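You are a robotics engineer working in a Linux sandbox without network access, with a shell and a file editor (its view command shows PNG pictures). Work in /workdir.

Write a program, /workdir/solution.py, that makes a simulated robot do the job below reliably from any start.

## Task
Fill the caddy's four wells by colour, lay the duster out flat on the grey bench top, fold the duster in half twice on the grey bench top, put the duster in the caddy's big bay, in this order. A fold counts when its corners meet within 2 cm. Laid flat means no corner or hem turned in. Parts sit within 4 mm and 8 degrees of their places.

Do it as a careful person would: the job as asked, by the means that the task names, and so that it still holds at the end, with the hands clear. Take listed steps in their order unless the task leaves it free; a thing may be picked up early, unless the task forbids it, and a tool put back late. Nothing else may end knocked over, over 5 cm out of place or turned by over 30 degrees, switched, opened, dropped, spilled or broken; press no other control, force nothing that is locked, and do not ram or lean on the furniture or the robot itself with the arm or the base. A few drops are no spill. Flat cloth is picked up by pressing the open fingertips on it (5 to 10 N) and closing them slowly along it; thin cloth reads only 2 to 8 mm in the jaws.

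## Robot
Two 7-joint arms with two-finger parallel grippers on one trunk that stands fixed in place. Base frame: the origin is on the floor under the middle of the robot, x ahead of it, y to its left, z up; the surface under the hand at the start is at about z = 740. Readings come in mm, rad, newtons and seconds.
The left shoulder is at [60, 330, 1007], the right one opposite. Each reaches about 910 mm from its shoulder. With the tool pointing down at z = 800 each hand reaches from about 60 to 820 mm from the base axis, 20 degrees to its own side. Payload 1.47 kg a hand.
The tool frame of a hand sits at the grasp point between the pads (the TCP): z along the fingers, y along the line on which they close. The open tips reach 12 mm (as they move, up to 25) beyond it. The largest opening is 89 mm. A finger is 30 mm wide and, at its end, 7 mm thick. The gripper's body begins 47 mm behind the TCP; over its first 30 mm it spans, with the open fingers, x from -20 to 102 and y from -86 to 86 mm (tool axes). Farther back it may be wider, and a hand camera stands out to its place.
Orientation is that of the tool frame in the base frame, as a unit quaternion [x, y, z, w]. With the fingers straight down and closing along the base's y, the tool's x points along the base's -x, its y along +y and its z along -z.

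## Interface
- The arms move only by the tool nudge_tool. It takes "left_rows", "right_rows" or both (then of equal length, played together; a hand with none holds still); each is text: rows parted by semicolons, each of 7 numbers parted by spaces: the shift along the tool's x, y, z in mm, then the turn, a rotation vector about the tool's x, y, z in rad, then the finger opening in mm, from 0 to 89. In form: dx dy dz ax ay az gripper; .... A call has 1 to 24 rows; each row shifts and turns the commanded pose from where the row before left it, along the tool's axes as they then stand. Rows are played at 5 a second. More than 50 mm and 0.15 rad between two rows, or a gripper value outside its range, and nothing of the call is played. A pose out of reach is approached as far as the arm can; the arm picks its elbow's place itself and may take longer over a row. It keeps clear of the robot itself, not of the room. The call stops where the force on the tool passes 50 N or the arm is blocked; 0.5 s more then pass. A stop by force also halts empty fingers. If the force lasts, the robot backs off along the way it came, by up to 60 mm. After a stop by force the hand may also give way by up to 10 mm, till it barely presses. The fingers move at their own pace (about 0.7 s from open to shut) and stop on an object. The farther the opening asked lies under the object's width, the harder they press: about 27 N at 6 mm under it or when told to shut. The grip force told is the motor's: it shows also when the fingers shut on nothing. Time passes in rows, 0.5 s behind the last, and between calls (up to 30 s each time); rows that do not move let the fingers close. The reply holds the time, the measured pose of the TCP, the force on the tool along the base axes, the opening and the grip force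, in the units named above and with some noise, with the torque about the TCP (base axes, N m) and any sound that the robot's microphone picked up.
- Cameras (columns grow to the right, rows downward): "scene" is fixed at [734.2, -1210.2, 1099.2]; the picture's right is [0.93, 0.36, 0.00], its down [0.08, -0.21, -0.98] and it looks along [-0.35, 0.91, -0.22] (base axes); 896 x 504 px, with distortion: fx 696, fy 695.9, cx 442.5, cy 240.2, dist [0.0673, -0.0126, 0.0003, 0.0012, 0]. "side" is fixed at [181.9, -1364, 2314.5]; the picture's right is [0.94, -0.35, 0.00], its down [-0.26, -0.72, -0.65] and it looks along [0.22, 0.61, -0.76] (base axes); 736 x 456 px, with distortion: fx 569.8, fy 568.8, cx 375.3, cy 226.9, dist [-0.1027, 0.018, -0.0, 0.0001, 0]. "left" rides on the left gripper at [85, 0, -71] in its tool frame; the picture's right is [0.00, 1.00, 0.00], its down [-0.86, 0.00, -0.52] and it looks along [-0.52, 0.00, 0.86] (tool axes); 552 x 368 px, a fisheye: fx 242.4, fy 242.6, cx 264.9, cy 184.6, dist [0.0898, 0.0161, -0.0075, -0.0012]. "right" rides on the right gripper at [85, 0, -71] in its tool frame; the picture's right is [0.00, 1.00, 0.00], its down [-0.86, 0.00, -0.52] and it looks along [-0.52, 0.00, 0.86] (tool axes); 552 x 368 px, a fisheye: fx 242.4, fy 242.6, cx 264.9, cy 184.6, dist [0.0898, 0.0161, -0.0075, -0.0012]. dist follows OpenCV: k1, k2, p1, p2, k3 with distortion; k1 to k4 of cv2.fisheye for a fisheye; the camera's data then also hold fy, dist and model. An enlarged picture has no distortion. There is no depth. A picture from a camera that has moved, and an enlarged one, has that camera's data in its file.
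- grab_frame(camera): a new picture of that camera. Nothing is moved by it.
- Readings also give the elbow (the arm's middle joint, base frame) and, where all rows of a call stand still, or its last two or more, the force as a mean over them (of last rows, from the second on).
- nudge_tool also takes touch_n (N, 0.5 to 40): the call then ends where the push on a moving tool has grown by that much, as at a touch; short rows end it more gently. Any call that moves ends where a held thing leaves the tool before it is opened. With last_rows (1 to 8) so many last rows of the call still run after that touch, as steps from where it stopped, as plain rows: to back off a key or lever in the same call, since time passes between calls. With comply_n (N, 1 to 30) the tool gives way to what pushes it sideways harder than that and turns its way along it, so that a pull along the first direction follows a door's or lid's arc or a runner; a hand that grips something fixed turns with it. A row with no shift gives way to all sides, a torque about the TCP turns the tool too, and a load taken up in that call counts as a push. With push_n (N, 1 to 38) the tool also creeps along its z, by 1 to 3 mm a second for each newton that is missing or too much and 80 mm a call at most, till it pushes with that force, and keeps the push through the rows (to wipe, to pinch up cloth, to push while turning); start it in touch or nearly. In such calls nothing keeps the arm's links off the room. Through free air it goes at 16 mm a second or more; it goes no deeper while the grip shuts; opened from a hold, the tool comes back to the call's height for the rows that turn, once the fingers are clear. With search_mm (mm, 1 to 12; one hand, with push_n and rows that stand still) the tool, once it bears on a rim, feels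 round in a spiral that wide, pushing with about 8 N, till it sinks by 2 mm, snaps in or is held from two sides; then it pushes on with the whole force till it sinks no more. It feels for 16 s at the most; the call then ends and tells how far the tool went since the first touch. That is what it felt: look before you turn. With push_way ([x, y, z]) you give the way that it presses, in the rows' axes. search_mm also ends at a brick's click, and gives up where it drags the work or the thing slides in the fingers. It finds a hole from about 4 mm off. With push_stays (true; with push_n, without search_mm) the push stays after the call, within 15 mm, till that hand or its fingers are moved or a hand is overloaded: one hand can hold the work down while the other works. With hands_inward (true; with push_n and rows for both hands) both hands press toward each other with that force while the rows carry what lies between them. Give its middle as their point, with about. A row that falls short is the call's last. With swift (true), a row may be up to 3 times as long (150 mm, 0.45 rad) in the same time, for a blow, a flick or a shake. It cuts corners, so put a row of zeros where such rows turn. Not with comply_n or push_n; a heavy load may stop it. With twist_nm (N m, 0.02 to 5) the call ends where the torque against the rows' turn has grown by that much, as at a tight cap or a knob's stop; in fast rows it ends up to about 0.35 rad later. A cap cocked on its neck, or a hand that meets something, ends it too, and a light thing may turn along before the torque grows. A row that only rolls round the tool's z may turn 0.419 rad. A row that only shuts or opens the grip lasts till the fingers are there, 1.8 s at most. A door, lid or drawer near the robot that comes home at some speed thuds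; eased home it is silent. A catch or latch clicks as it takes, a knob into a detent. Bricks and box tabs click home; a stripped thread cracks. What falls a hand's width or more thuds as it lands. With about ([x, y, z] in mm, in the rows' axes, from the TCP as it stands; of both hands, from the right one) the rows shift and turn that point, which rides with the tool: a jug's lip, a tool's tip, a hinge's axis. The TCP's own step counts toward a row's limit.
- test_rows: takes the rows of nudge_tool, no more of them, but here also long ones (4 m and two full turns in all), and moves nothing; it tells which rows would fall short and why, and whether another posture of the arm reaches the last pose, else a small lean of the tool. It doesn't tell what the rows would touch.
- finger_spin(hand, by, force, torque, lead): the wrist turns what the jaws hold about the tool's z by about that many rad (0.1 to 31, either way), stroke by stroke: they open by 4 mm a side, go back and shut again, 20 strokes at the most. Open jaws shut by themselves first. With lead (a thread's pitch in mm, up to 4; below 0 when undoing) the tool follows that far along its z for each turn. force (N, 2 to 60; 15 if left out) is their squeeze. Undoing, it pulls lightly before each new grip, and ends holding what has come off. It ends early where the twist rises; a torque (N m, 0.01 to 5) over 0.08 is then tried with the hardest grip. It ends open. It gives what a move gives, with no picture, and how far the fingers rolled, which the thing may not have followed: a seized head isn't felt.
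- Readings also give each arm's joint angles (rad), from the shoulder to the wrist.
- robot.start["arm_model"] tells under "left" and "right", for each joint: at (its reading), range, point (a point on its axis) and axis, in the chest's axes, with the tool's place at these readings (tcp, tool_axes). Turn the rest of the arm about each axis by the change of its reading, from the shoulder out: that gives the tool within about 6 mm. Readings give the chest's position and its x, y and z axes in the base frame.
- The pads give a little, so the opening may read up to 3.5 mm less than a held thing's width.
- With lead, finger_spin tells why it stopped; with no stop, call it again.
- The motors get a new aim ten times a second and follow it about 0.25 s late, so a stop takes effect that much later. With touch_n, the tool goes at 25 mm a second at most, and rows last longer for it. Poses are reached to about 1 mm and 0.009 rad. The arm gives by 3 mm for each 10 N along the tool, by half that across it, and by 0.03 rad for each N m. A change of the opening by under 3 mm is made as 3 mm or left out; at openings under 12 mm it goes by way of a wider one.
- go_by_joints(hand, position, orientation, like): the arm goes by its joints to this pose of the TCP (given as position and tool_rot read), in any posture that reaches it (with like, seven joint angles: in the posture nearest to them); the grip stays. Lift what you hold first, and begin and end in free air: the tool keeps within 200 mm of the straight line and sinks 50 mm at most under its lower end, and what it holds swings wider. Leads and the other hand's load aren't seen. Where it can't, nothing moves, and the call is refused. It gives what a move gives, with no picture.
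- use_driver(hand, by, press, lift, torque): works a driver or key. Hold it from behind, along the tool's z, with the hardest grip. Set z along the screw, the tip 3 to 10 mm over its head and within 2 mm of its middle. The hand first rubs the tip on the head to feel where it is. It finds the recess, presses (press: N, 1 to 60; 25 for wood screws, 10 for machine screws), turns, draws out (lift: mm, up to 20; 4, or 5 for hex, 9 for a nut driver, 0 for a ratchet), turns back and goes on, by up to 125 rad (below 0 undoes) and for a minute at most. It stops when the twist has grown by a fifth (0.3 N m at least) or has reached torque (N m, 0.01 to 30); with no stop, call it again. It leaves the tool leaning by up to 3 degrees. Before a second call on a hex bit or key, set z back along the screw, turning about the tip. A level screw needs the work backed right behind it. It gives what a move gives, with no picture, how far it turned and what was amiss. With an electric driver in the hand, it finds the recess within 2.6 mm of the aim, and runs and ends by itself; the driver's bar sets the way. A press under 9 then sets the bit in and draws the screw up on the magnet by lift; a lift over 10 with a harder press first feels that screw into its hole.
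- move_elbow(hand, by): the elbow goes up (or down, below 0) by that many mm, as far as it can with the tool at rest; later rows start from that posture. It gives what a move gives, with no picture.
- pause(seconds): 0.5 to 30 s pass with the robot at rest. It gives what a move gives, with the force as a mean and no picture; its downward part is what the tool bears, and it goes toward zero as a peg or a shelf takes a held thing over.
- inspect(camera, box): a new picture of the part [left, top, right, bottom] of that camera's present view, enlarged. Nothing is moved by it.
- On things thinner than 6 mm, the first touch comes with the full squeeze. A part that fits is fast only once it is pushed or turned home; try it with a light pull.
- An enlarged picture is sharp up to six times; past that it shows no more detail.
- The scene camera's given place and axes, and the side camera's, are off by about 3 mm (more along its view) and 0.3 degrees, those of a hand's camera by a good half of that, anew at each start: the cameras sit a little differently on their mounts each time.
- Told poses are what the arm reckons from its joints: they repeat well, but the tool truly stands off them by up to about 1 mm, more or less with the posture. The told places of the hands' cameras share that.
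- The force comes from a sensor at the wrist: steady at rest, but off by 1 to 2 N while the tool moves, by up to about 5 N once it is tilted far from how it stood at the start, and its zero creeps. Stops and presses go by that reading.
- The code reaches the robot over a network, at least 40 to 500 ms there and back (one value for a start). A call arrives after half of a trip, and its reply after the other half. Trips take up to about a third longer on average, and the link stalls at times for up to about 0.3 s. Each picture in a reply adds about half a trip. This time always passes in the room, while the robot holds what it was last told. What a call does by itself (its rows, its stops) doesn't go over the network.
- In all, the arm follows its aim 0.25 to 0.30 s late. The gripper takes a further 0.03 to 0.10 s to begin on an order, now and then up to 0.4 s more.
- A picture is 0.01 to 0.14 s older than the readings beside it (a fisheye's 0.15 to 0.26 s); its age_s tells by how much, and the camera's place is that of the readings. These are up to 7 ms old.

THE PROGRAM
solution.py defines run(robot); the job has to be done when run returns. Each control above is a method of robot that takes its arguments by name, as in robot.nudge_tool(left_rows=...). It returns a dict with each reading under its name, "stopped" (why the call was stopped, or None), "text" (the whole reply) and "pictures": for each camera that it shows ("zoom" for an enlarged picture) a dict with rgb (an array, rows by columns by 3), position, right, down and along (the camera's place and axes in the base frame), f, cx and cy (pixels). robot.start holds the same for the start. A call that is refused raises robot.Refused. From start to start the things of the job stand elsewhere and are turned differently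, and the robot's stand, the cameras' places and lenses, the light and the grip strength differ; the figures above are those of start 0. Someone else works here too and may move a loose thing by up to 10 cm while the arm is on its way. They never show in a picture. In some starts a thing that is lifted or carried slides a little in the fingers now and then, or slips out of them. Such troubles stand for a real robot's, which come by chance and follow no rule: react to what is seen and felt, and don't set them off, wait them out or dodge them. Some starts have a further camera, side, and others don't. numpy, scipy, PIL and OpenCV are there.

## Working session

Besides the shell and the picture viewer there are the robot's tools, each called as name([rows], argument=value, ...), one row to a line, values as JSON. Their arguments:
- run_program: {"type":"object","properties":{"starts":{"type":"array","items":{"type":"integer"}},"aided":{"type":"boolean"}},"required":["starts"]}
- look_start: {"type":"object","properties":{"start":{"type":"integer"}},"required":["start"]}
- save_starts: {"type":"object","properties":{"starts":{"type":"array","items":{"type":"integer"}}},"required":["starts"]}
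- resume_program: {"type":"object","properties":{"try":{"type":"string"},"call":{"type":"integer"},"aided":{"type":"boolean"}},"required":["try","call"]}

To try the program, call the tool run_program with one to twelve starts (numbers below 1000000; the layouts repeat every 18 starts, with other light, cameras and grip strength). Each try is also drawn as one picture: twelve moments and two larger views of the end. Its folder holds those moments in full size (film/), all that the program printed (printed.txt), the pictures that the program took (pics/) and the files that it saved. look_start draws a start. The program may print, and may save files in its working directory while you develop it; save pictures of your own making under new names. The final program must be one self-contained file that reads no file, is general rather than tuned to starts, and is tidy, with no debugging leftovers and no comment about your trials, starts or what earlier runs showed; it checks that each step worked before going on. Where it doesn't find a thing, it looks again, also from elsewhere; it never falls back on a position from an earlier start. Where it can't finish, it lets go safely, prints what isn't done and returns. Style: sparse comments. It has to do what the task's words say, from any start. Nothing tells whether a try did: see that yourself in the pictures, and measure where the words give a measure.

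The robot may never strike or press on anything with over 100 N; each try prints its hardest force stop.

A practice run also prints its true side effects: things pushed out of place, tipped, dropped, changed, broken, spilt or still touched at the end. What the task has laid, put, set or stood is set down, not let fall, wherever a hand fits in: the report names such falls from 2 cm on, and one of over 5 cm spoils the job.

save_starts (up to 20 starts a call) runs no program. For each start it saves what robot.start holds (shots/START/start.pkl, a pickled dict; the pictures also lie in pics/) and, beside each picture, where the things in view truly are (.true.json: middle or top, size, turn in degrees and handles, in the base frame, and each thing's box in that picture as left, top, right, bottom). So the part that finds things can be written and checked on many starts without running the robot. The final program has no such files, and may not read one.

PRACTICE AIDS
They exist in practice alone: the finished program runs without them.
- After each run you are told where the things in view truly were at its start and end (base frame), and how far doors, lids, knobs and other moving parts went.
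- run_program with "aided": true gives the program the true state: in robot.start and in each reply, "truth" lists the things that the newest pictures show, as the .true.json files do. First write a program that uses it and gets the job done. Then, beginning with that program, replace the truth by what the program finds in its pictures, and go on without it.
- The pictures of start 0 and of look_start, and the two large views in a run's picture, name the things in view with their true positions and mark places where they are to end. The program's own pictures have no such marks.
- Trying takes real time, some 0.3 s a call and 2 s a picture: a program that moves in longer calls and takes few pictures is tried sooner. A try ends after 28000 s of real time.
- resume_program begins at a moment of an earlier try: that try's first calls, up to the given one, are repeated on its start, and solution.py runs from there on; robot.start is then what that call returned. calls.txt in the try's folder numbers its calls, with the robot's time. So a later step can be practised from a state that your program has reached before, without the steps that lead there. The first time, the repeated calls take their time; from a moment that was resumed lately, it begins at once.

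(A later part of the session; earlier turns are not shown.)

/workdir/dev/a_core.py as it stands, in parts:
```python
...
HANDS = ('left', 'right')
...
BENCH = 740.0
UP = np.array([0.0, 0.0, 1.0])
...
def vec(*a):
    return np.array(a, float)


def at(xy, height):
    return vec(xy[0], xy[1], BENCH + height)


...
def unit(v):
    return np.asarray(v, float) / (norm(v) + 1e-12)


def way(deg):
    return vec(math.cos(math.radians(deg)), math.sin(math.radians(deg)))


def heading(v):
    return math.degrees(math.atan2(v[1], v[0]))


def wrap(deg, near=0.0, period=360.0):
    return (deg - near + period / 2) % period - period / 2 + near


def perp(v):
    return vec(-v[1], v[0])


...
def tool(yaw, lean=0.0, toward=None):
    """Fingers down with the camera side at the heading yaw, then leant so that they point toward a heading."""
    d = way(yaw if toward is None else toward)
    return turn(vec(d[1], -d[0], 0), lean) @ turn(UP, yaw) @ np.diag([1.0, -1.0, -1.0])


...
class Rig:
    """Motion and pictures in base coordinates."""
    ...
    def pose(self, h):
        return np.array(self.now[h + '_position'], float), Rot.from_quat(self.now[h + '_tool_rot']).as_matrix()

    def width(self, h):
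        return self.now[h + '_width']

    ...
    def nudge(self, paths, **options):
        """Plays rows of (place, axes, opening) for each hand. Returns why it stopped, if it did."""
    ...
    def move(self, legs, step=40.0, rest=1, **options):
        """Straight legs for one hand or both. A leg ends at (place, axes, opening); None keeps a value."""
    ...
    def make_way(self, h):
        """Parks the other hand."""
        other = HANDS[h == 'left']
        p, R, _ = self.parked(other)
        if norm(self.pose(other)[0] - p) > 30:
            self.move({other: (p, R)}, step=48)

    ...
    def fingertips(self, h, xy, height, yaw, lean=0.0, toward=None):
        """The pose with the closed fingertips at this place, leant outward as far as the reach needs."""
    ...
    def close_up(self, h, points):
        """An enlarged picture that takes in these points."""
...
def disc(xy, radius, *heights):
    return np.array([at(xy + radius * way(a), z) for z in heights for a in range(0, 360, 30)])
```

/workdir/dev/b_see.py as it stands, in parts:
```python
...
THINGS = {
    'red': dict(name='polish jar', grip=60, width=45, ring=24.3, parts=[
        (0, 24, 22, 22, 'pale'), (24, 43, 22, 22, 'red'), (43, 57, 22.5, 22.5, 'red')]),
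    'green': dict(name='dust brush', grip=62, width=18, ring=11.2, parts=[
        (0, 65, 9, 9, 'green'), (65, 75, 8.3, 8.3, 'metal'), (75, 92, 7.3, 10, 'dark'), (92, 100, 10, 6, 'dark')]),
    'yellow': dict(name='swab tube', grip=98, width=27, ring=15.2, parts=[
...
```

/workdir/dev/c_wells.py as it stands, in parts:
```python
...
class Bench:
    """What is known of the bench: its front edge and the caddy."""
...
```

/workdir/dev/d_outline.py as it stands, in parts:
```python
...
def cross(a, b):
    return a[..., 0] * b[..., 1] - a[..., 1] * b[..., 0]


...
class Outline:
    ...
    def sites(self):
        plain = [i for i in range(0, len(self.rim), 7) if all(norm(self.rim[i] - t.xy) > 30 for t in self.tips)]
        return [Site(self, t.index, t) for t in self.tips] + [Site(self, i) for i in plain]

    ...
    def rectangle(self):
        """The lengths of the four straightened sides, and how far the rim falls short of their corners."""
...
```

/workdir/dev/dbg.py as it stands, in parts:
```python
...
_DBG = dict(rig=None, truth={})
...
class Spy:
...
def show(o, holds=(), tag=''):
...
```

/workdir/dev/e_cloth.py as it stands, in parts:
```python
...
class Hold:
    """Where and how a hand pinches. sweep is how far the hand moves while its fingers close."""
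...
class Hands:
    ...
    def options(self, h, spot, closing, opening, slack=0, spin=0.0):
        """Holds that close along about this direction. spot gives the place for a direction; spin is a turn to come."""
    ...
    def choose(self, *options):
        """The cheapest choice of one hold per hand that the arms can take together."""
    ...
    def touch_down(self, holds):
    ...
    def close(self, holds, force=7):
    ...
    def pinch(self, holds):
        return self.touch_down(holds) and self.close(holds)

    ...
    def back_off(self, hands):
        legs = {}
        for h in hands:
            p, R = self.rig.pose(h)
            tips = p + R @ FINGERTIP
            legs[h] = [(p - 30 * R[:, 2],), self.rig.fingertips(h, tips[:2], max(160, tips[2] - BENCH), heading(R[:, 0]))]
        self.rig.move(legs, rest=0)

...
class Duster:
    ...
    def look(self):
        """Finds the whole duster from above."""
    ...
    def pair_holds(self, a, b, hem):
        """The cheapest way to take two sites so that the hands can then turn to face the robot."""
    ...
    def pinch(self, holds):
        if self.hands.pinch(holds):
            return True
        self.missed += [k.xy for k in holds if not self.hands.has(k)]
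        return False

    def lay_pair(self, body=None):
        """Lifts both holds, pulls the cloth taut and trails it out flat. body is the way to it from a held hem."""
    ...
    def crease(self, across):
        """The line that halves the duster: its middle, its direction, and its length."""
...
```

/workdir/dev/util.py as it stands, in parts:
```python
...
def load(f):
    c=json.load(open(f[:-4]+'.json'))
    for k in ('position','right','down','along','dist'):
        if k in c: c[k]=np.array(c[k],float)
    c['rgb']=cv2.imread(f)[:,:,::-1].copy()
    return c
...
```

View /workdir/v/a.png

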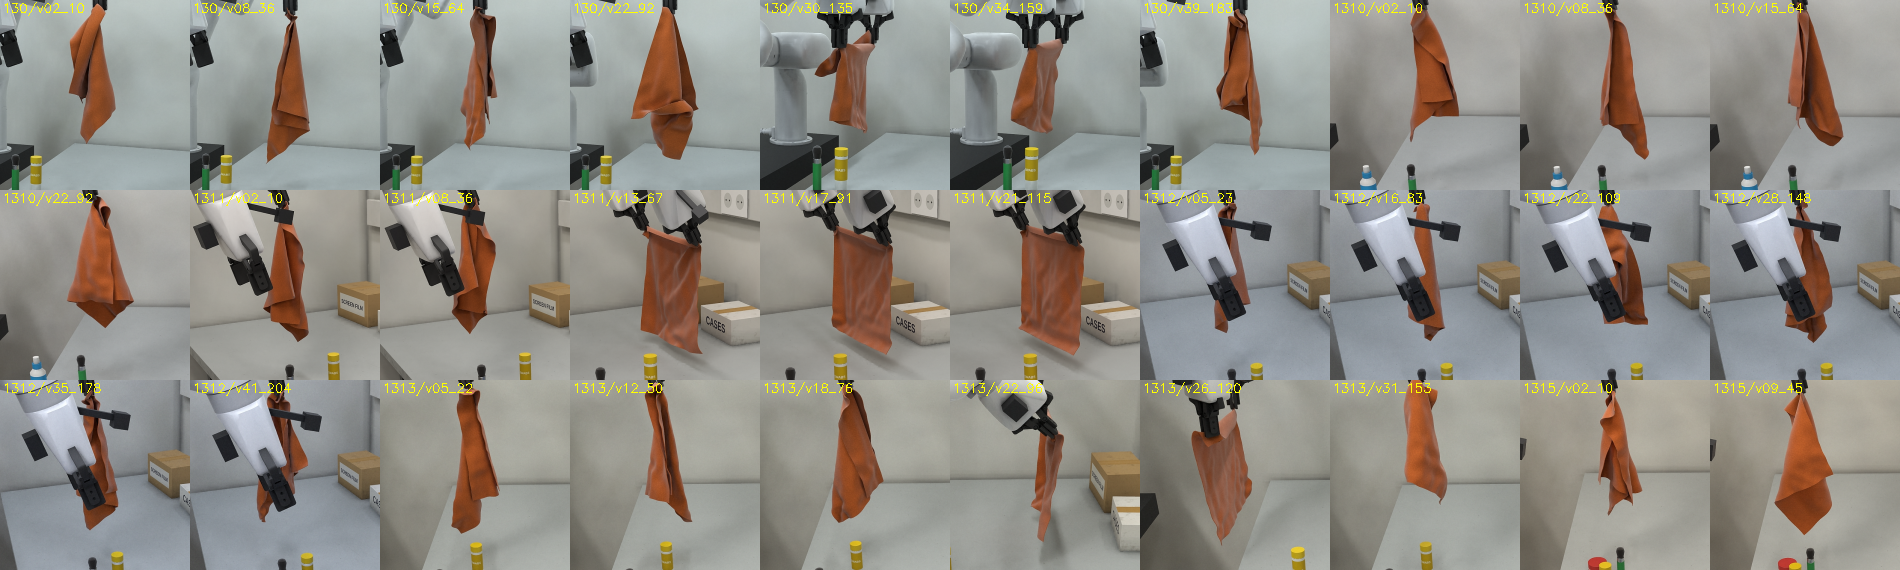

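```bash
cd /workdir; grep -H "after fold_first" runs/01[0-5]*/log.txt | cut -c1-70; grep -H ">> fold_first" runs/019*/log.txt | cut -c1-70; grep -m2 -H "flat? 0.9" runs/015_start12/log.txt runs/019_start19/log.txt | cut -c1-110; python3 - <<'EOF'
import pickle,numpy as np
s=pickle.load(open('shots/0/start.pkl','rb'))
for h in ('left','right'): print(np.round(s['arm_model'][h]['range'],2).tolist())
EOF
```

```text
runs/015_start0/log.txt:[102 326s 1116w] after fold_first 0.49 (148.0 
runs/015_start10/log.txt:[51 148s 464w] after fold_first 0.49 (148.5 2
runs/015_start11/log.txt:[59 190s 581w] after fold_first 0.49 (150.0 2
runs/015_start15/log.txt:[91 256s 850w] after fold_first 0.48 (148.5 2
runs/015_start9/log.txt:[92 283s 985w] after fold_first 0.50 (156.8 31
runs/019_start20/log.txt:[168 394s 1214w] >> fold_first
runs/019_start20/log.txt:[252 650s 2022w] >> fold_first
runs/019_start20/log.txt:[367 1027s 3163w] >> fold_first
runs/019_start24/log.txt:[265 513s 1454w] >> fold_first
runs/019_start24/log.txt:[406 918s 2674w] >> fold_first
runs/019_start25/log.txt:[187 401s 1153w] >> fold_first
runs/019_start32/log.txt:[201 465s 1288w] >> fold_first
runs/019_start32/log.txt:[286 744s 2240w] >> fold_first
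runs/019_start32/log.txt:[508 1470s 4541w] >> fold_first
runs/019_start34/log.txt:[335 799s 2295w] >> fold_first
runs/019_start34/log.txt:[499 1282s 3711w] >> fold_first
runs/015_start12/log.txt:[38 111s 371w] flat? 0.94 [288. 288. 291. 290.] [15.  5.  1.  2.] 4.50 | TRUE 427,-10
runs/015_start12/log.txt:[50 141s 453w] flat? 0.94 [289. 289. 290. 291.] [14.  5.  1.  1.] 15.8 | TRUE 420,-10
runs/019_start19/log.txt:[158 378s 1088w] flat? 0.92 [283. 286. 290. 286.] [13.  3.  0.  4.] 101.2 | TRUE 706,
runs/019_start19/log.txt:[171 417s 1200w] flat? 0.94 [291. 290. 290. 286.] [12.  3.  2.  3.] 20.2 | TRUE 729,2
[[-3.05, 3.05], [-2.02, 2.06], [-3.05, 3.05], [-0.05, 3.16], [-3.05, 3.05], [-1.66, 3.11], [-3.05, 3.05]]
[[-3.05, 3.05], [-2.02, 2.06], [-3.05, 3.05], [-0.05, 3.16], [-3.05, 3.05], [-1.66, 3.11], [-3.05, 3.05]]
```

```bash
cd /workdir/dev; cat > x0.py <<'EOF'


def setup(robot):
    rig = _DBG['rig'] = Rig(Spy(robot))
    rig.opening = {h: min(89, rig.width(h)) for h in HANDS}
    rig.robot.grab_frame(camera='scene')
    T = _DBG['truth']
    bx, by = T['grey bench top']['top'][:2]
    b = Bench(rig)
    top = max([T[n]['centre'][1] for n in ('polish jar', 'dust brush', 'swab tube', 'screen spray') if n in T] + [-999])
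    b.bay, b.ahead, b.front, b.caddy_side = vec(bx - 147, by - 345), vec(1, 0), bx - 340, max(by - 245, top + 25)
    b.wells = {c: b.bay + (130, y) for c, y in zip(THINGS, (-66.5, -16.5, 24.5, 72.4))}
    d = Duster(rig, b)
    d.near = vec(*T['duster']['centre'][:2])
    return rig, d


def corners(rig, h='left'):
    rig.robot.grab_frame(camera=h)
    return np.array(_DBG['truth']['duster']['own_corners'])
EOF
cat > x1.py <<'EOF'


def pinch_tests(rig, d):
    hands = d.hands
    o = d.look()
    middle, along, _ = d.crease(vec(0, 1))
    tests = [(44, 14, 0), (44, 24, -45), (30, 14, 45), (44, 3.5, -90), (56, 20, 90), (30, 7, 0), (44, 7, -45)]
    for opening, force, dy in tests:
        holds = hands.choose(hands.options('left', lambda _: middle + dy * perp(along), perp(along), opening))
        p, R = rig.fingertips('left', holds[0].xy, 20, holds[0].yaw)
        if rig.pose('left')[0][2] > BENCH + 200:
            hands.touch_down(holds)
        else:
            rig.move({'left': (p, R, opening)})
            rig.move({'left': (p - 32 * UP,)}, step=4, touch_n=3, rest=0)
        a = corners(rig)
        hands.close(holds, force)
        b = corners(rig)
        shares = np.r_[0, 0, 0, np.linspace(13 / opening, 1.1, int(opening / 6)), 1.1]
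        w = rig.width('left')
        p, R = rig.pose('left')
        rig.nudge({'left': [(p, R, opening * s) for s in shares]}, push_n=4)
        rig.move({'left': (p + 22 * UP,)})
        hands.holds = []
        c = corners(rig)
        print(opening, force, dy, 'w', w, 'z', a[:, 2] - 740, 'closed', (b - a)[:, 1], 'ironed', (c - a)[:, 1])
    show(d.look(), [], 'end')


def tuck_tests(rig, d):
    def state(tag):
        o = d.look()
        lengths, gaps = o.rectangle()
        lines = o.lines()
        cs = [m + e * cross(n - m, f) / (cross(e, f) + 1e-9) for (m, e), (n, f) in zip(lines, lines[1:] + lines[:1])]
        i = int(np.argmax(gaps))
        print(tag, np.round(gaps), _DBG['truth']['duster']['own_corners'])
        show(o, [], tag)
        return cs[i], unit(o.middle - cs[i]), gaps[i]

    def down(xy, yaw, opening):
        holds = [Hold('right', xy, wrap(yaw, 20, 180), 0, opening, 0)]
        d.hands.touch_down(holds)
        return rig.pose('right')
    c, inward, gap = state('start')
    for tag in ('iron', 'drag', 'hard'):
        if gap < 7:
            break
        if tag == 'iron':
            p, R = down(c + 36 * inward, heading(inward) + 90, 0)
            rig.nudge({'right': [(p, R, w) for w in (0, 0, 13, 20, 27, 34, 41, 48, 55, 62, 69, 76, 76)]}, push_n=5)
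        else:
            p, R = down(c + 22 * inward, heading(inward) + 90, 0)
            rig.nudge({'right': [(p + np.r_[inward, 0] * s, R, 0) for s in (0, 0, 0, 3, 6, 9, 12, 15, 18, 21, 21)]}, push_n=6 if tag == 'drag' else 25)
        d.hands.back_off(['right'])
        c, inward, gap = state(tag)


def run(robot):
    rig, d = setup(robot)
    (pinch_tests if _DBG['truth']['duster']['lies_open'] < 0.7 else tuck_tests)(rig, d)
EOF
./mk.sh a_core.py dbg.py b_see.py c_wells.py d_outline.py e_cloth.py x0.py x1.py; python3 lint.py
```

```text
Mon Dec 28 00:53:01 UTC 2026
never used Wells
never used locate_front
never used fill
never used put_away
```

resume_program(try="015_start10", call=51, aided=true)

```text
start 10: the program ran to its end; ended at 269 s after 64 calls; force stops 0; side effects: none; picture: runs/020_start10/film.png
truly, at the start (base frame, mm): screen spray middle [465.0, -185.0, 800.0], turned 169.0 degrees; swab tube middle [502.0, -354.0, 789.0], turned -119.0 degrees; dust brush middle [549.0, -124.0, 790.0], turned -59.0 degrees; polish jar middle [514.0, -554.0, 768.0], turned -10.0 degrees; duster middle [594.0, 250.0, 761.0], its own corners [[607.0, 351.0, 741.0], [644.0, 279.0, 748.0], [522.0, 130.0, 741.0], [567.0, 310.0, 741.0]], 25% lying open; grey bench top top [785.0, -30.0, 740.0], turned -90.0 degrees; caddy's big bay top [638.0, -375.0, 744.0], turned -90.0 degrees
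truly, at the end (base frame, mm): screen spray middle [465.0, -185.0, 800.0], turned 169.0 degrees; swab tube middle [502.0, -354.0, 789.0], turned -119.0 degrees; dust brush middle [549.0, -124.0, 790.0], turned -59.0 degrees; polish jar middle [514.0, -554.0, 768.0], turned -10.0 degrees; duster middle [594.0, 130.0, 744.0], its own corners [[673.0, -6.0, 743.0], [645.0, 272.0, 754.0], [648.0, 276.0, 741.0], [672.0, -9.0, 741.0]], 48% lying open; grey bench top top [785.0, -30.0, 740.0], turned -90.0 degrees; caddy's big bay top [638.0, -375.0, 744.0], turned -90.0 degrees; cleaning caddy middle [670.0, -375.0, 755.0], turned -90.0 degrees
44 14 0 w 4.0 z [ 3. 13.  1.  1.] closed [ 17. -18. -17.  16.] ironed [6. 1. 0. 5.]
44 24 -45 w 6.4 z [ 3. 13.  1.  1.] closed [ 15. -16. -15.  14.] ironed [-2. -8. -7. -3.]
30 14 45 w 7.7 z [ 3. 13.  1.  1.] closed [5. 3. 2. 5.] ironed [11.  6.  7.  6.]
44 3.5 -90 w 2.4 z [ 3. 14.  1.  1.] closed [-8. -1. -1. -2.] ironed [-3.  0. -1. -3.]
56 20 90 w 10.8 z [ 3. 13.  1.  1.] closed [  4. -11. -12.   4.] ironed [4. 4. 2. 5.]
30 7 0 w 3.3 z [ 3. 14.  1.  1.] closed [  7. -14. -13.   7.] ironed [-2. -4. -3. -2.]
44 7 -45 w 11.7 z [ 3. 14.  1.  1.] closed [13. -9. -9. 14.] ironed [2. 0. 0. 2.]
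```

resume_program(try="015_start12", call=38, aided=true)

```text
start 12: the program ran to its end; ended at 165 s after 27 calls; force stops 0; side effects: none; picture: runs/021_start12/film.png
truly, at the start (base frame, mm): screen spray middle [345.0, -435.0, 800.0], turned 48.0 degrees; swab tube middle [496.0, -212.0, 789.0], turned 26.0 degrees; dust brush middle [439.0, -211.0, 790.0], turned -104.0 degrees; polish jar middle [330.0, -308.0, 768.0], turned -120.0 degrees; duster middle [422.0, 200.0, 760.0], its own corners [[383.0, 289.0, 742.0], [459.0, 245.0, 747.0], [390.0, 74.0, 741.0], [375.0, 252.0, 750.0]], 25% lying open; grey bench top top [635.0, -30.0, 740.0], turned -90.0 degrees; caddy's big bay top [488.0, -375.0, 744.0], turned -90.0 degrees; cleaning caddy middle [520.0, -375.0, 755.0], turned -90.0 degrees
truly, at the end (base frame, mm): screen spray middle [345.0, -435.0, 800.0], turned 48.0 degrees; swab tube middle [496.0, -212.0, 789.0], turned 26.0 degrees; dust brush middle [439.0, -211.0, 790.0], turned -104.0 degrees; polish jar middle [330.0, -308.0, 768.0], turned -120.0 degrees; duster middle [572.0, 46.0, 742.0], its own corners [[428.0, -108.0, 742.0], [423.0, 186.0, 741.0], [714.0, 198.0, 741.0], [700.0, -74.0, 741.0]], 97% lying open; grey bench top top [635.0, -30.0, 740.0], turned -90.0 degrees; caddy's big bay top [488.0, -375.0, 744.0], turned -90.0 degrees; cleaning caddy middle [520.0, -375.0, 755.0], turned -90.0 degrees
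start [15.  5.  1.  2.] [[427.0, -108.0, 742.0], [423.0, 187.0, 741.0], [712.0, 200.0, 741.0], [699.0, -77.0, 741.0]]
iron [9. 5. 0. 5.] [[428.0, -108.0, 742.0], [423.0, 186.0, 741.0], [714.0, 198.0, 741.0], [702.0, -79.0, 741.0]]
drag [12.  5.  1.  4.] [[428.0, -108.0, 742.0], [423.0, 186.0, 741.0], [714.0, 198.0, 741.0], [701.0, -77.0, 741.0]]
hard [15.  5.  0.  4.] [[428.0, -108.0, 742.0], [423.0, 186.0, 741.0], [714.0, 198.0, 741.0], [700.0, -74.0, 741.0]]
```

```bash
cd /workdir; ls -lt --time-style=full-iso runs | head -4
```

```text
total 340
drwxr-xr-x 4 agent agent 4096 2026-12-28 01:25:58.964878596 +0000 021_start12
drwxr-xr-x 4 agent agent 4096 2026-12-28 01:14:57.304850688 +0000 020_start10
drwxr-xr-x 4 agent agent 4096 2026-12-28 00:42:00.188767297 +0000 019_start34
```

```bash
cd /workdir; python3 dev/corn.py 019:24:240:400 ; cp v/a.png v/b.png; python3 dev/rows.py 141 13 'hang|fold_|stow|unfurl|2nd|pair|end|hem 0' runs/019_start24; python3 -c "
import cv2,numpy as np
a=cv2.imread('v/a.png');b=cv2.imread('v/b.png');w=max(a.shape[1],b.shape[1])
p=lambda x:np.pad(x,((0,0),(0,w-x.shape[1]),(0,0)))
cv2.imwrite('v/a.png',np.vstack([p(a),p(b)]))"; sed -n '/^\[198 /,$p' runs/019_start25/log.txt | tr '\n' ' ' | sed 's/  */ /g' | cut -c1-1500; echo; sed -n '/^\[298 /,/^\[315 /p' runs/019_start32/log.txt | tr '\n' ' ' | sed 's/  */ /g' | cut -c1-1200; grep -h -i "after\|stow" runs/012_start9/log.txt runs/012_start9/printed.txt | cut -c1-200
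```

```text
[198 435s 1285w] >> fold_second [198 435s 1285w] size 156.3 157.5 0.94 [[152. 140. 157. 159.] [ 10. 1. 4. 18.]] (12 14 22 24 29 31) | TRUE 719,5,741 699,15,760 702,-6,749 712,-7,743 0.27 [201 440s 1292w] review (([0.5 1. ] 0.91) ([0.4 1.8] 0.68) ([0.6 0.5] 0.86) ([-0.6 -1.5] 0.60)) [203 446s 1303w] touch right [636.4 97.6] 2.39 3 1.30 [204 446s 1305w] astray 4.50 0 9146 [205 456s 1367w] pinched (7.70) [212 476s 1464w] >> stow [212 476s 1464w] size 145.7 157.4 0.92 [[160. 150. 139. 134.] [ 10. 11. 2. 4.]] (13 14 25 26 29 31) | TRUE 722,-151,745 737,-170,764 742,-165,752 750,-158,745 0.25 [212 476s 1464w] in bay 11.9 [-10.3 -4.7] [214 478s 1467w] review (([-0.2 1.3] 0.91) ([0.3 1.5] 0.68) ([0.6 0.3] 0.85) ([-0.9 -1.9] 0.60)) [214 478s 1467w] end () 

[298 787s 2393w] >> fold_second [298 787s 2393w] size 152.4 161.2 0.93 [[163. 144. 145. 153.] [ 17. 5. 2. 5.]] (11 26 33 52 63 68) | TRUE 641,37,741 627,98,741 651,55,757 633,30,744 0.28 [301 793s 2401w] review (([-0.3 0.2] 0.91) ([-0.1 -0.2] 0.67) ([-0.5 -0. ] 0.87) ([-0.5 -0.1] 0.62)) [303 799s 2412w] touch right [584.8 150. ] -6.50 3 -3.10 [304 799s 2414w] astray 326.2 145 10859 [305 810s 2470w] pinched (8.80) [311 830s 2556w] straighten left (-98.1 409.9 1246.1) [ -86.1 293.5 1263.8] (0.35 -0.80 -0.42 2.44 -0.32 1.15 0.08) [313 832s 2560w] >> stow [313 832s 2560w] size 147.2 164.9 0.84 [[163. 146. 146. 117.] [ 12. 21. 6. 1.]] (12 33 35 60 64 66) | TRUE 703,-99,745 652,-137,745 677,-85,760 707,-102,756 0.23 [315 834s 2564w] >> unfurl 
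```

View /workdir/v/a.png

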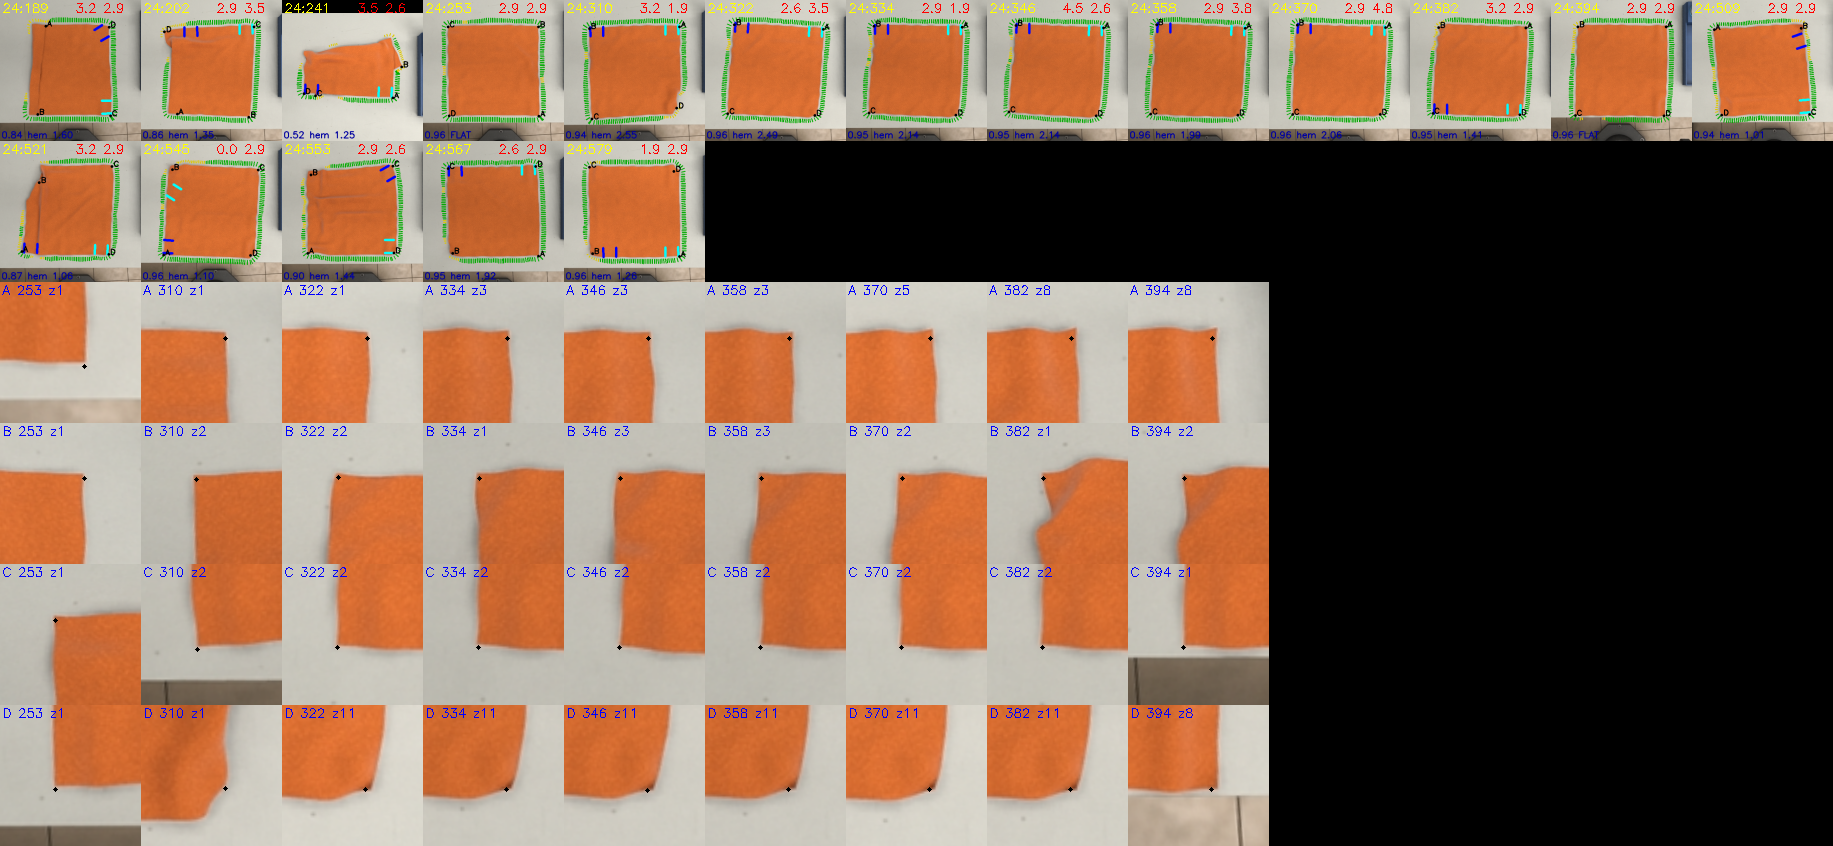

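```bash
cd /workdir/dev; cat > x2.py <<'EOF'


def closeup(rig, xy, tag, yaw=0):
    R = tool(yaw, 50)
    rig.make_way('right')
    p = at(xy - 60 * way(yaw), 50)
    rig.move({'right': [(at(p, 150), R, 89), (p,)]}, rest=2)
    pic = rig.close_up('right', disc(xy, 35, 0, 8))
    _DBG['k'] = _DBG.get('k', 0) + 1
    cv2.imwrite('v%02d_%d_%s.png' % (_DBG['k'], _DBG['n'], tag), pic['rgb'][..., ::-1])
    rig.move({'right': (at(p, 170),)}, rest=0)


def run(robot):
    rig, d = setup(robot)
    D = lambda: np.array(_DBG['truth']['duster']['own_corners'][3][:2])
    closeup(rig, D(), 'before', -50)
    closeup(rig, D(), 'before', 60)
    o = d.look()
    tips = [s for s in o.sites() if s.square > 0.3 and s.xy[1] > o.middle[1]]
    a, b = sorted(tips, key=lambda s: -s.xy[0])
    cost, holds = d.pair_holds(a, b, True)
    show(o, holds, 'hem')
    d.pinch(holds)
    d.lay_pair(perp(unit(b.xy - a.xy)))
    o = d.look()
    show(o, [], 'after')
    print(o.rectangle(), _DBG['truth']['duster']['own_corners'])
    closeup(rig, D(), 'after', 45)
EOF
./mk.sh a_core.py dbg.py b_see.py c_wells.py d_outline.py e_cloth.py x0.py x2.py
```

```text
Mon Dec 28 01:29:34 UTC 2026
```

resume_program(try="015_start12", call=38, aided=true)

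```text
start 12: the program ran to its end; ended at 181 s after 32 calls; force stops 0; side effects: none; picture: runs/022_start12/film.png
truly, at the start (base frame, mm): screen spray middle [345.0, -435.0, 800.0], turned 48.0 degrees; swab tube middle [496.0, -212.0, 789.0], turned 26.0 degrees; dust brush middle [439.0, -211.0, 790.0], turned -104.0 degrees; polish jar middle [330.0, -308.0, 768.0], turned -120.0 degrees; duster middle [422.0, 200.0, 760.0], its own corners [[383.0, 289.0, 742.0], [459.0, 245.0, 747.0], [390.0, 74.0, 741.0], [375.0, 252.0, 750.0]], 25% lying open; grey bench top top [635.0, -30.0, 740.0], turned -90.0 degrees; caddy's big bay top [488.0, -375.0, 744.0], turned -90.0 degrees; cleaning caddy middle [520.0, -375.0, 755.0], turned -90.0 degrees
truly, at the end (base frame, mm): screen spray middle [345.0, -435.0, 800.0], turned 48.0 degrees; swab tube middle [496.0, -211.0, 789.0], turned 27.0 degrees; dust brush middle [486.0, -232.0, 750.0], turned -120.0 degrees; polish jar middle [330.0, -308.0, 768.0], turned -120.0 degrees; duster middle [584.0, 38.0, 742.0], its own corners [[432.0, 183.0, 742.0], [727.0, 181.0, 741.0], [728.0, -94.0, 758.0], [455.0, -111.0, 741.0]], 94% lying open; grey bench top top [635.0, -30.0, 740.0], turned -90.0 degrees; caddy's big bay top [488.0, -375.0, 744.0], turned -90.0 degrees; cleaning caddy middle [520.0, -375.0, 755.0], turned -90.0 degrees
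([278.48536466181747, 293.76905148988243, 291.0193531745356, 273.5877922147515], [np.float64(2.230962516597673), np.float64(1.8857846813900938), np.float64(6.049298981770336), np.float64(3.3707561941898945)]) [[432.0, 183.0, 742.0], [727.0, 181.0, 741.0], [728.0, -94.0, 758.0], [455.0, -111.0, 741.0]]
```

```bash
cd /workdir; python3 dev/rows.py 380 5 xxx runs/022_start12
```

```text
(no output)
```

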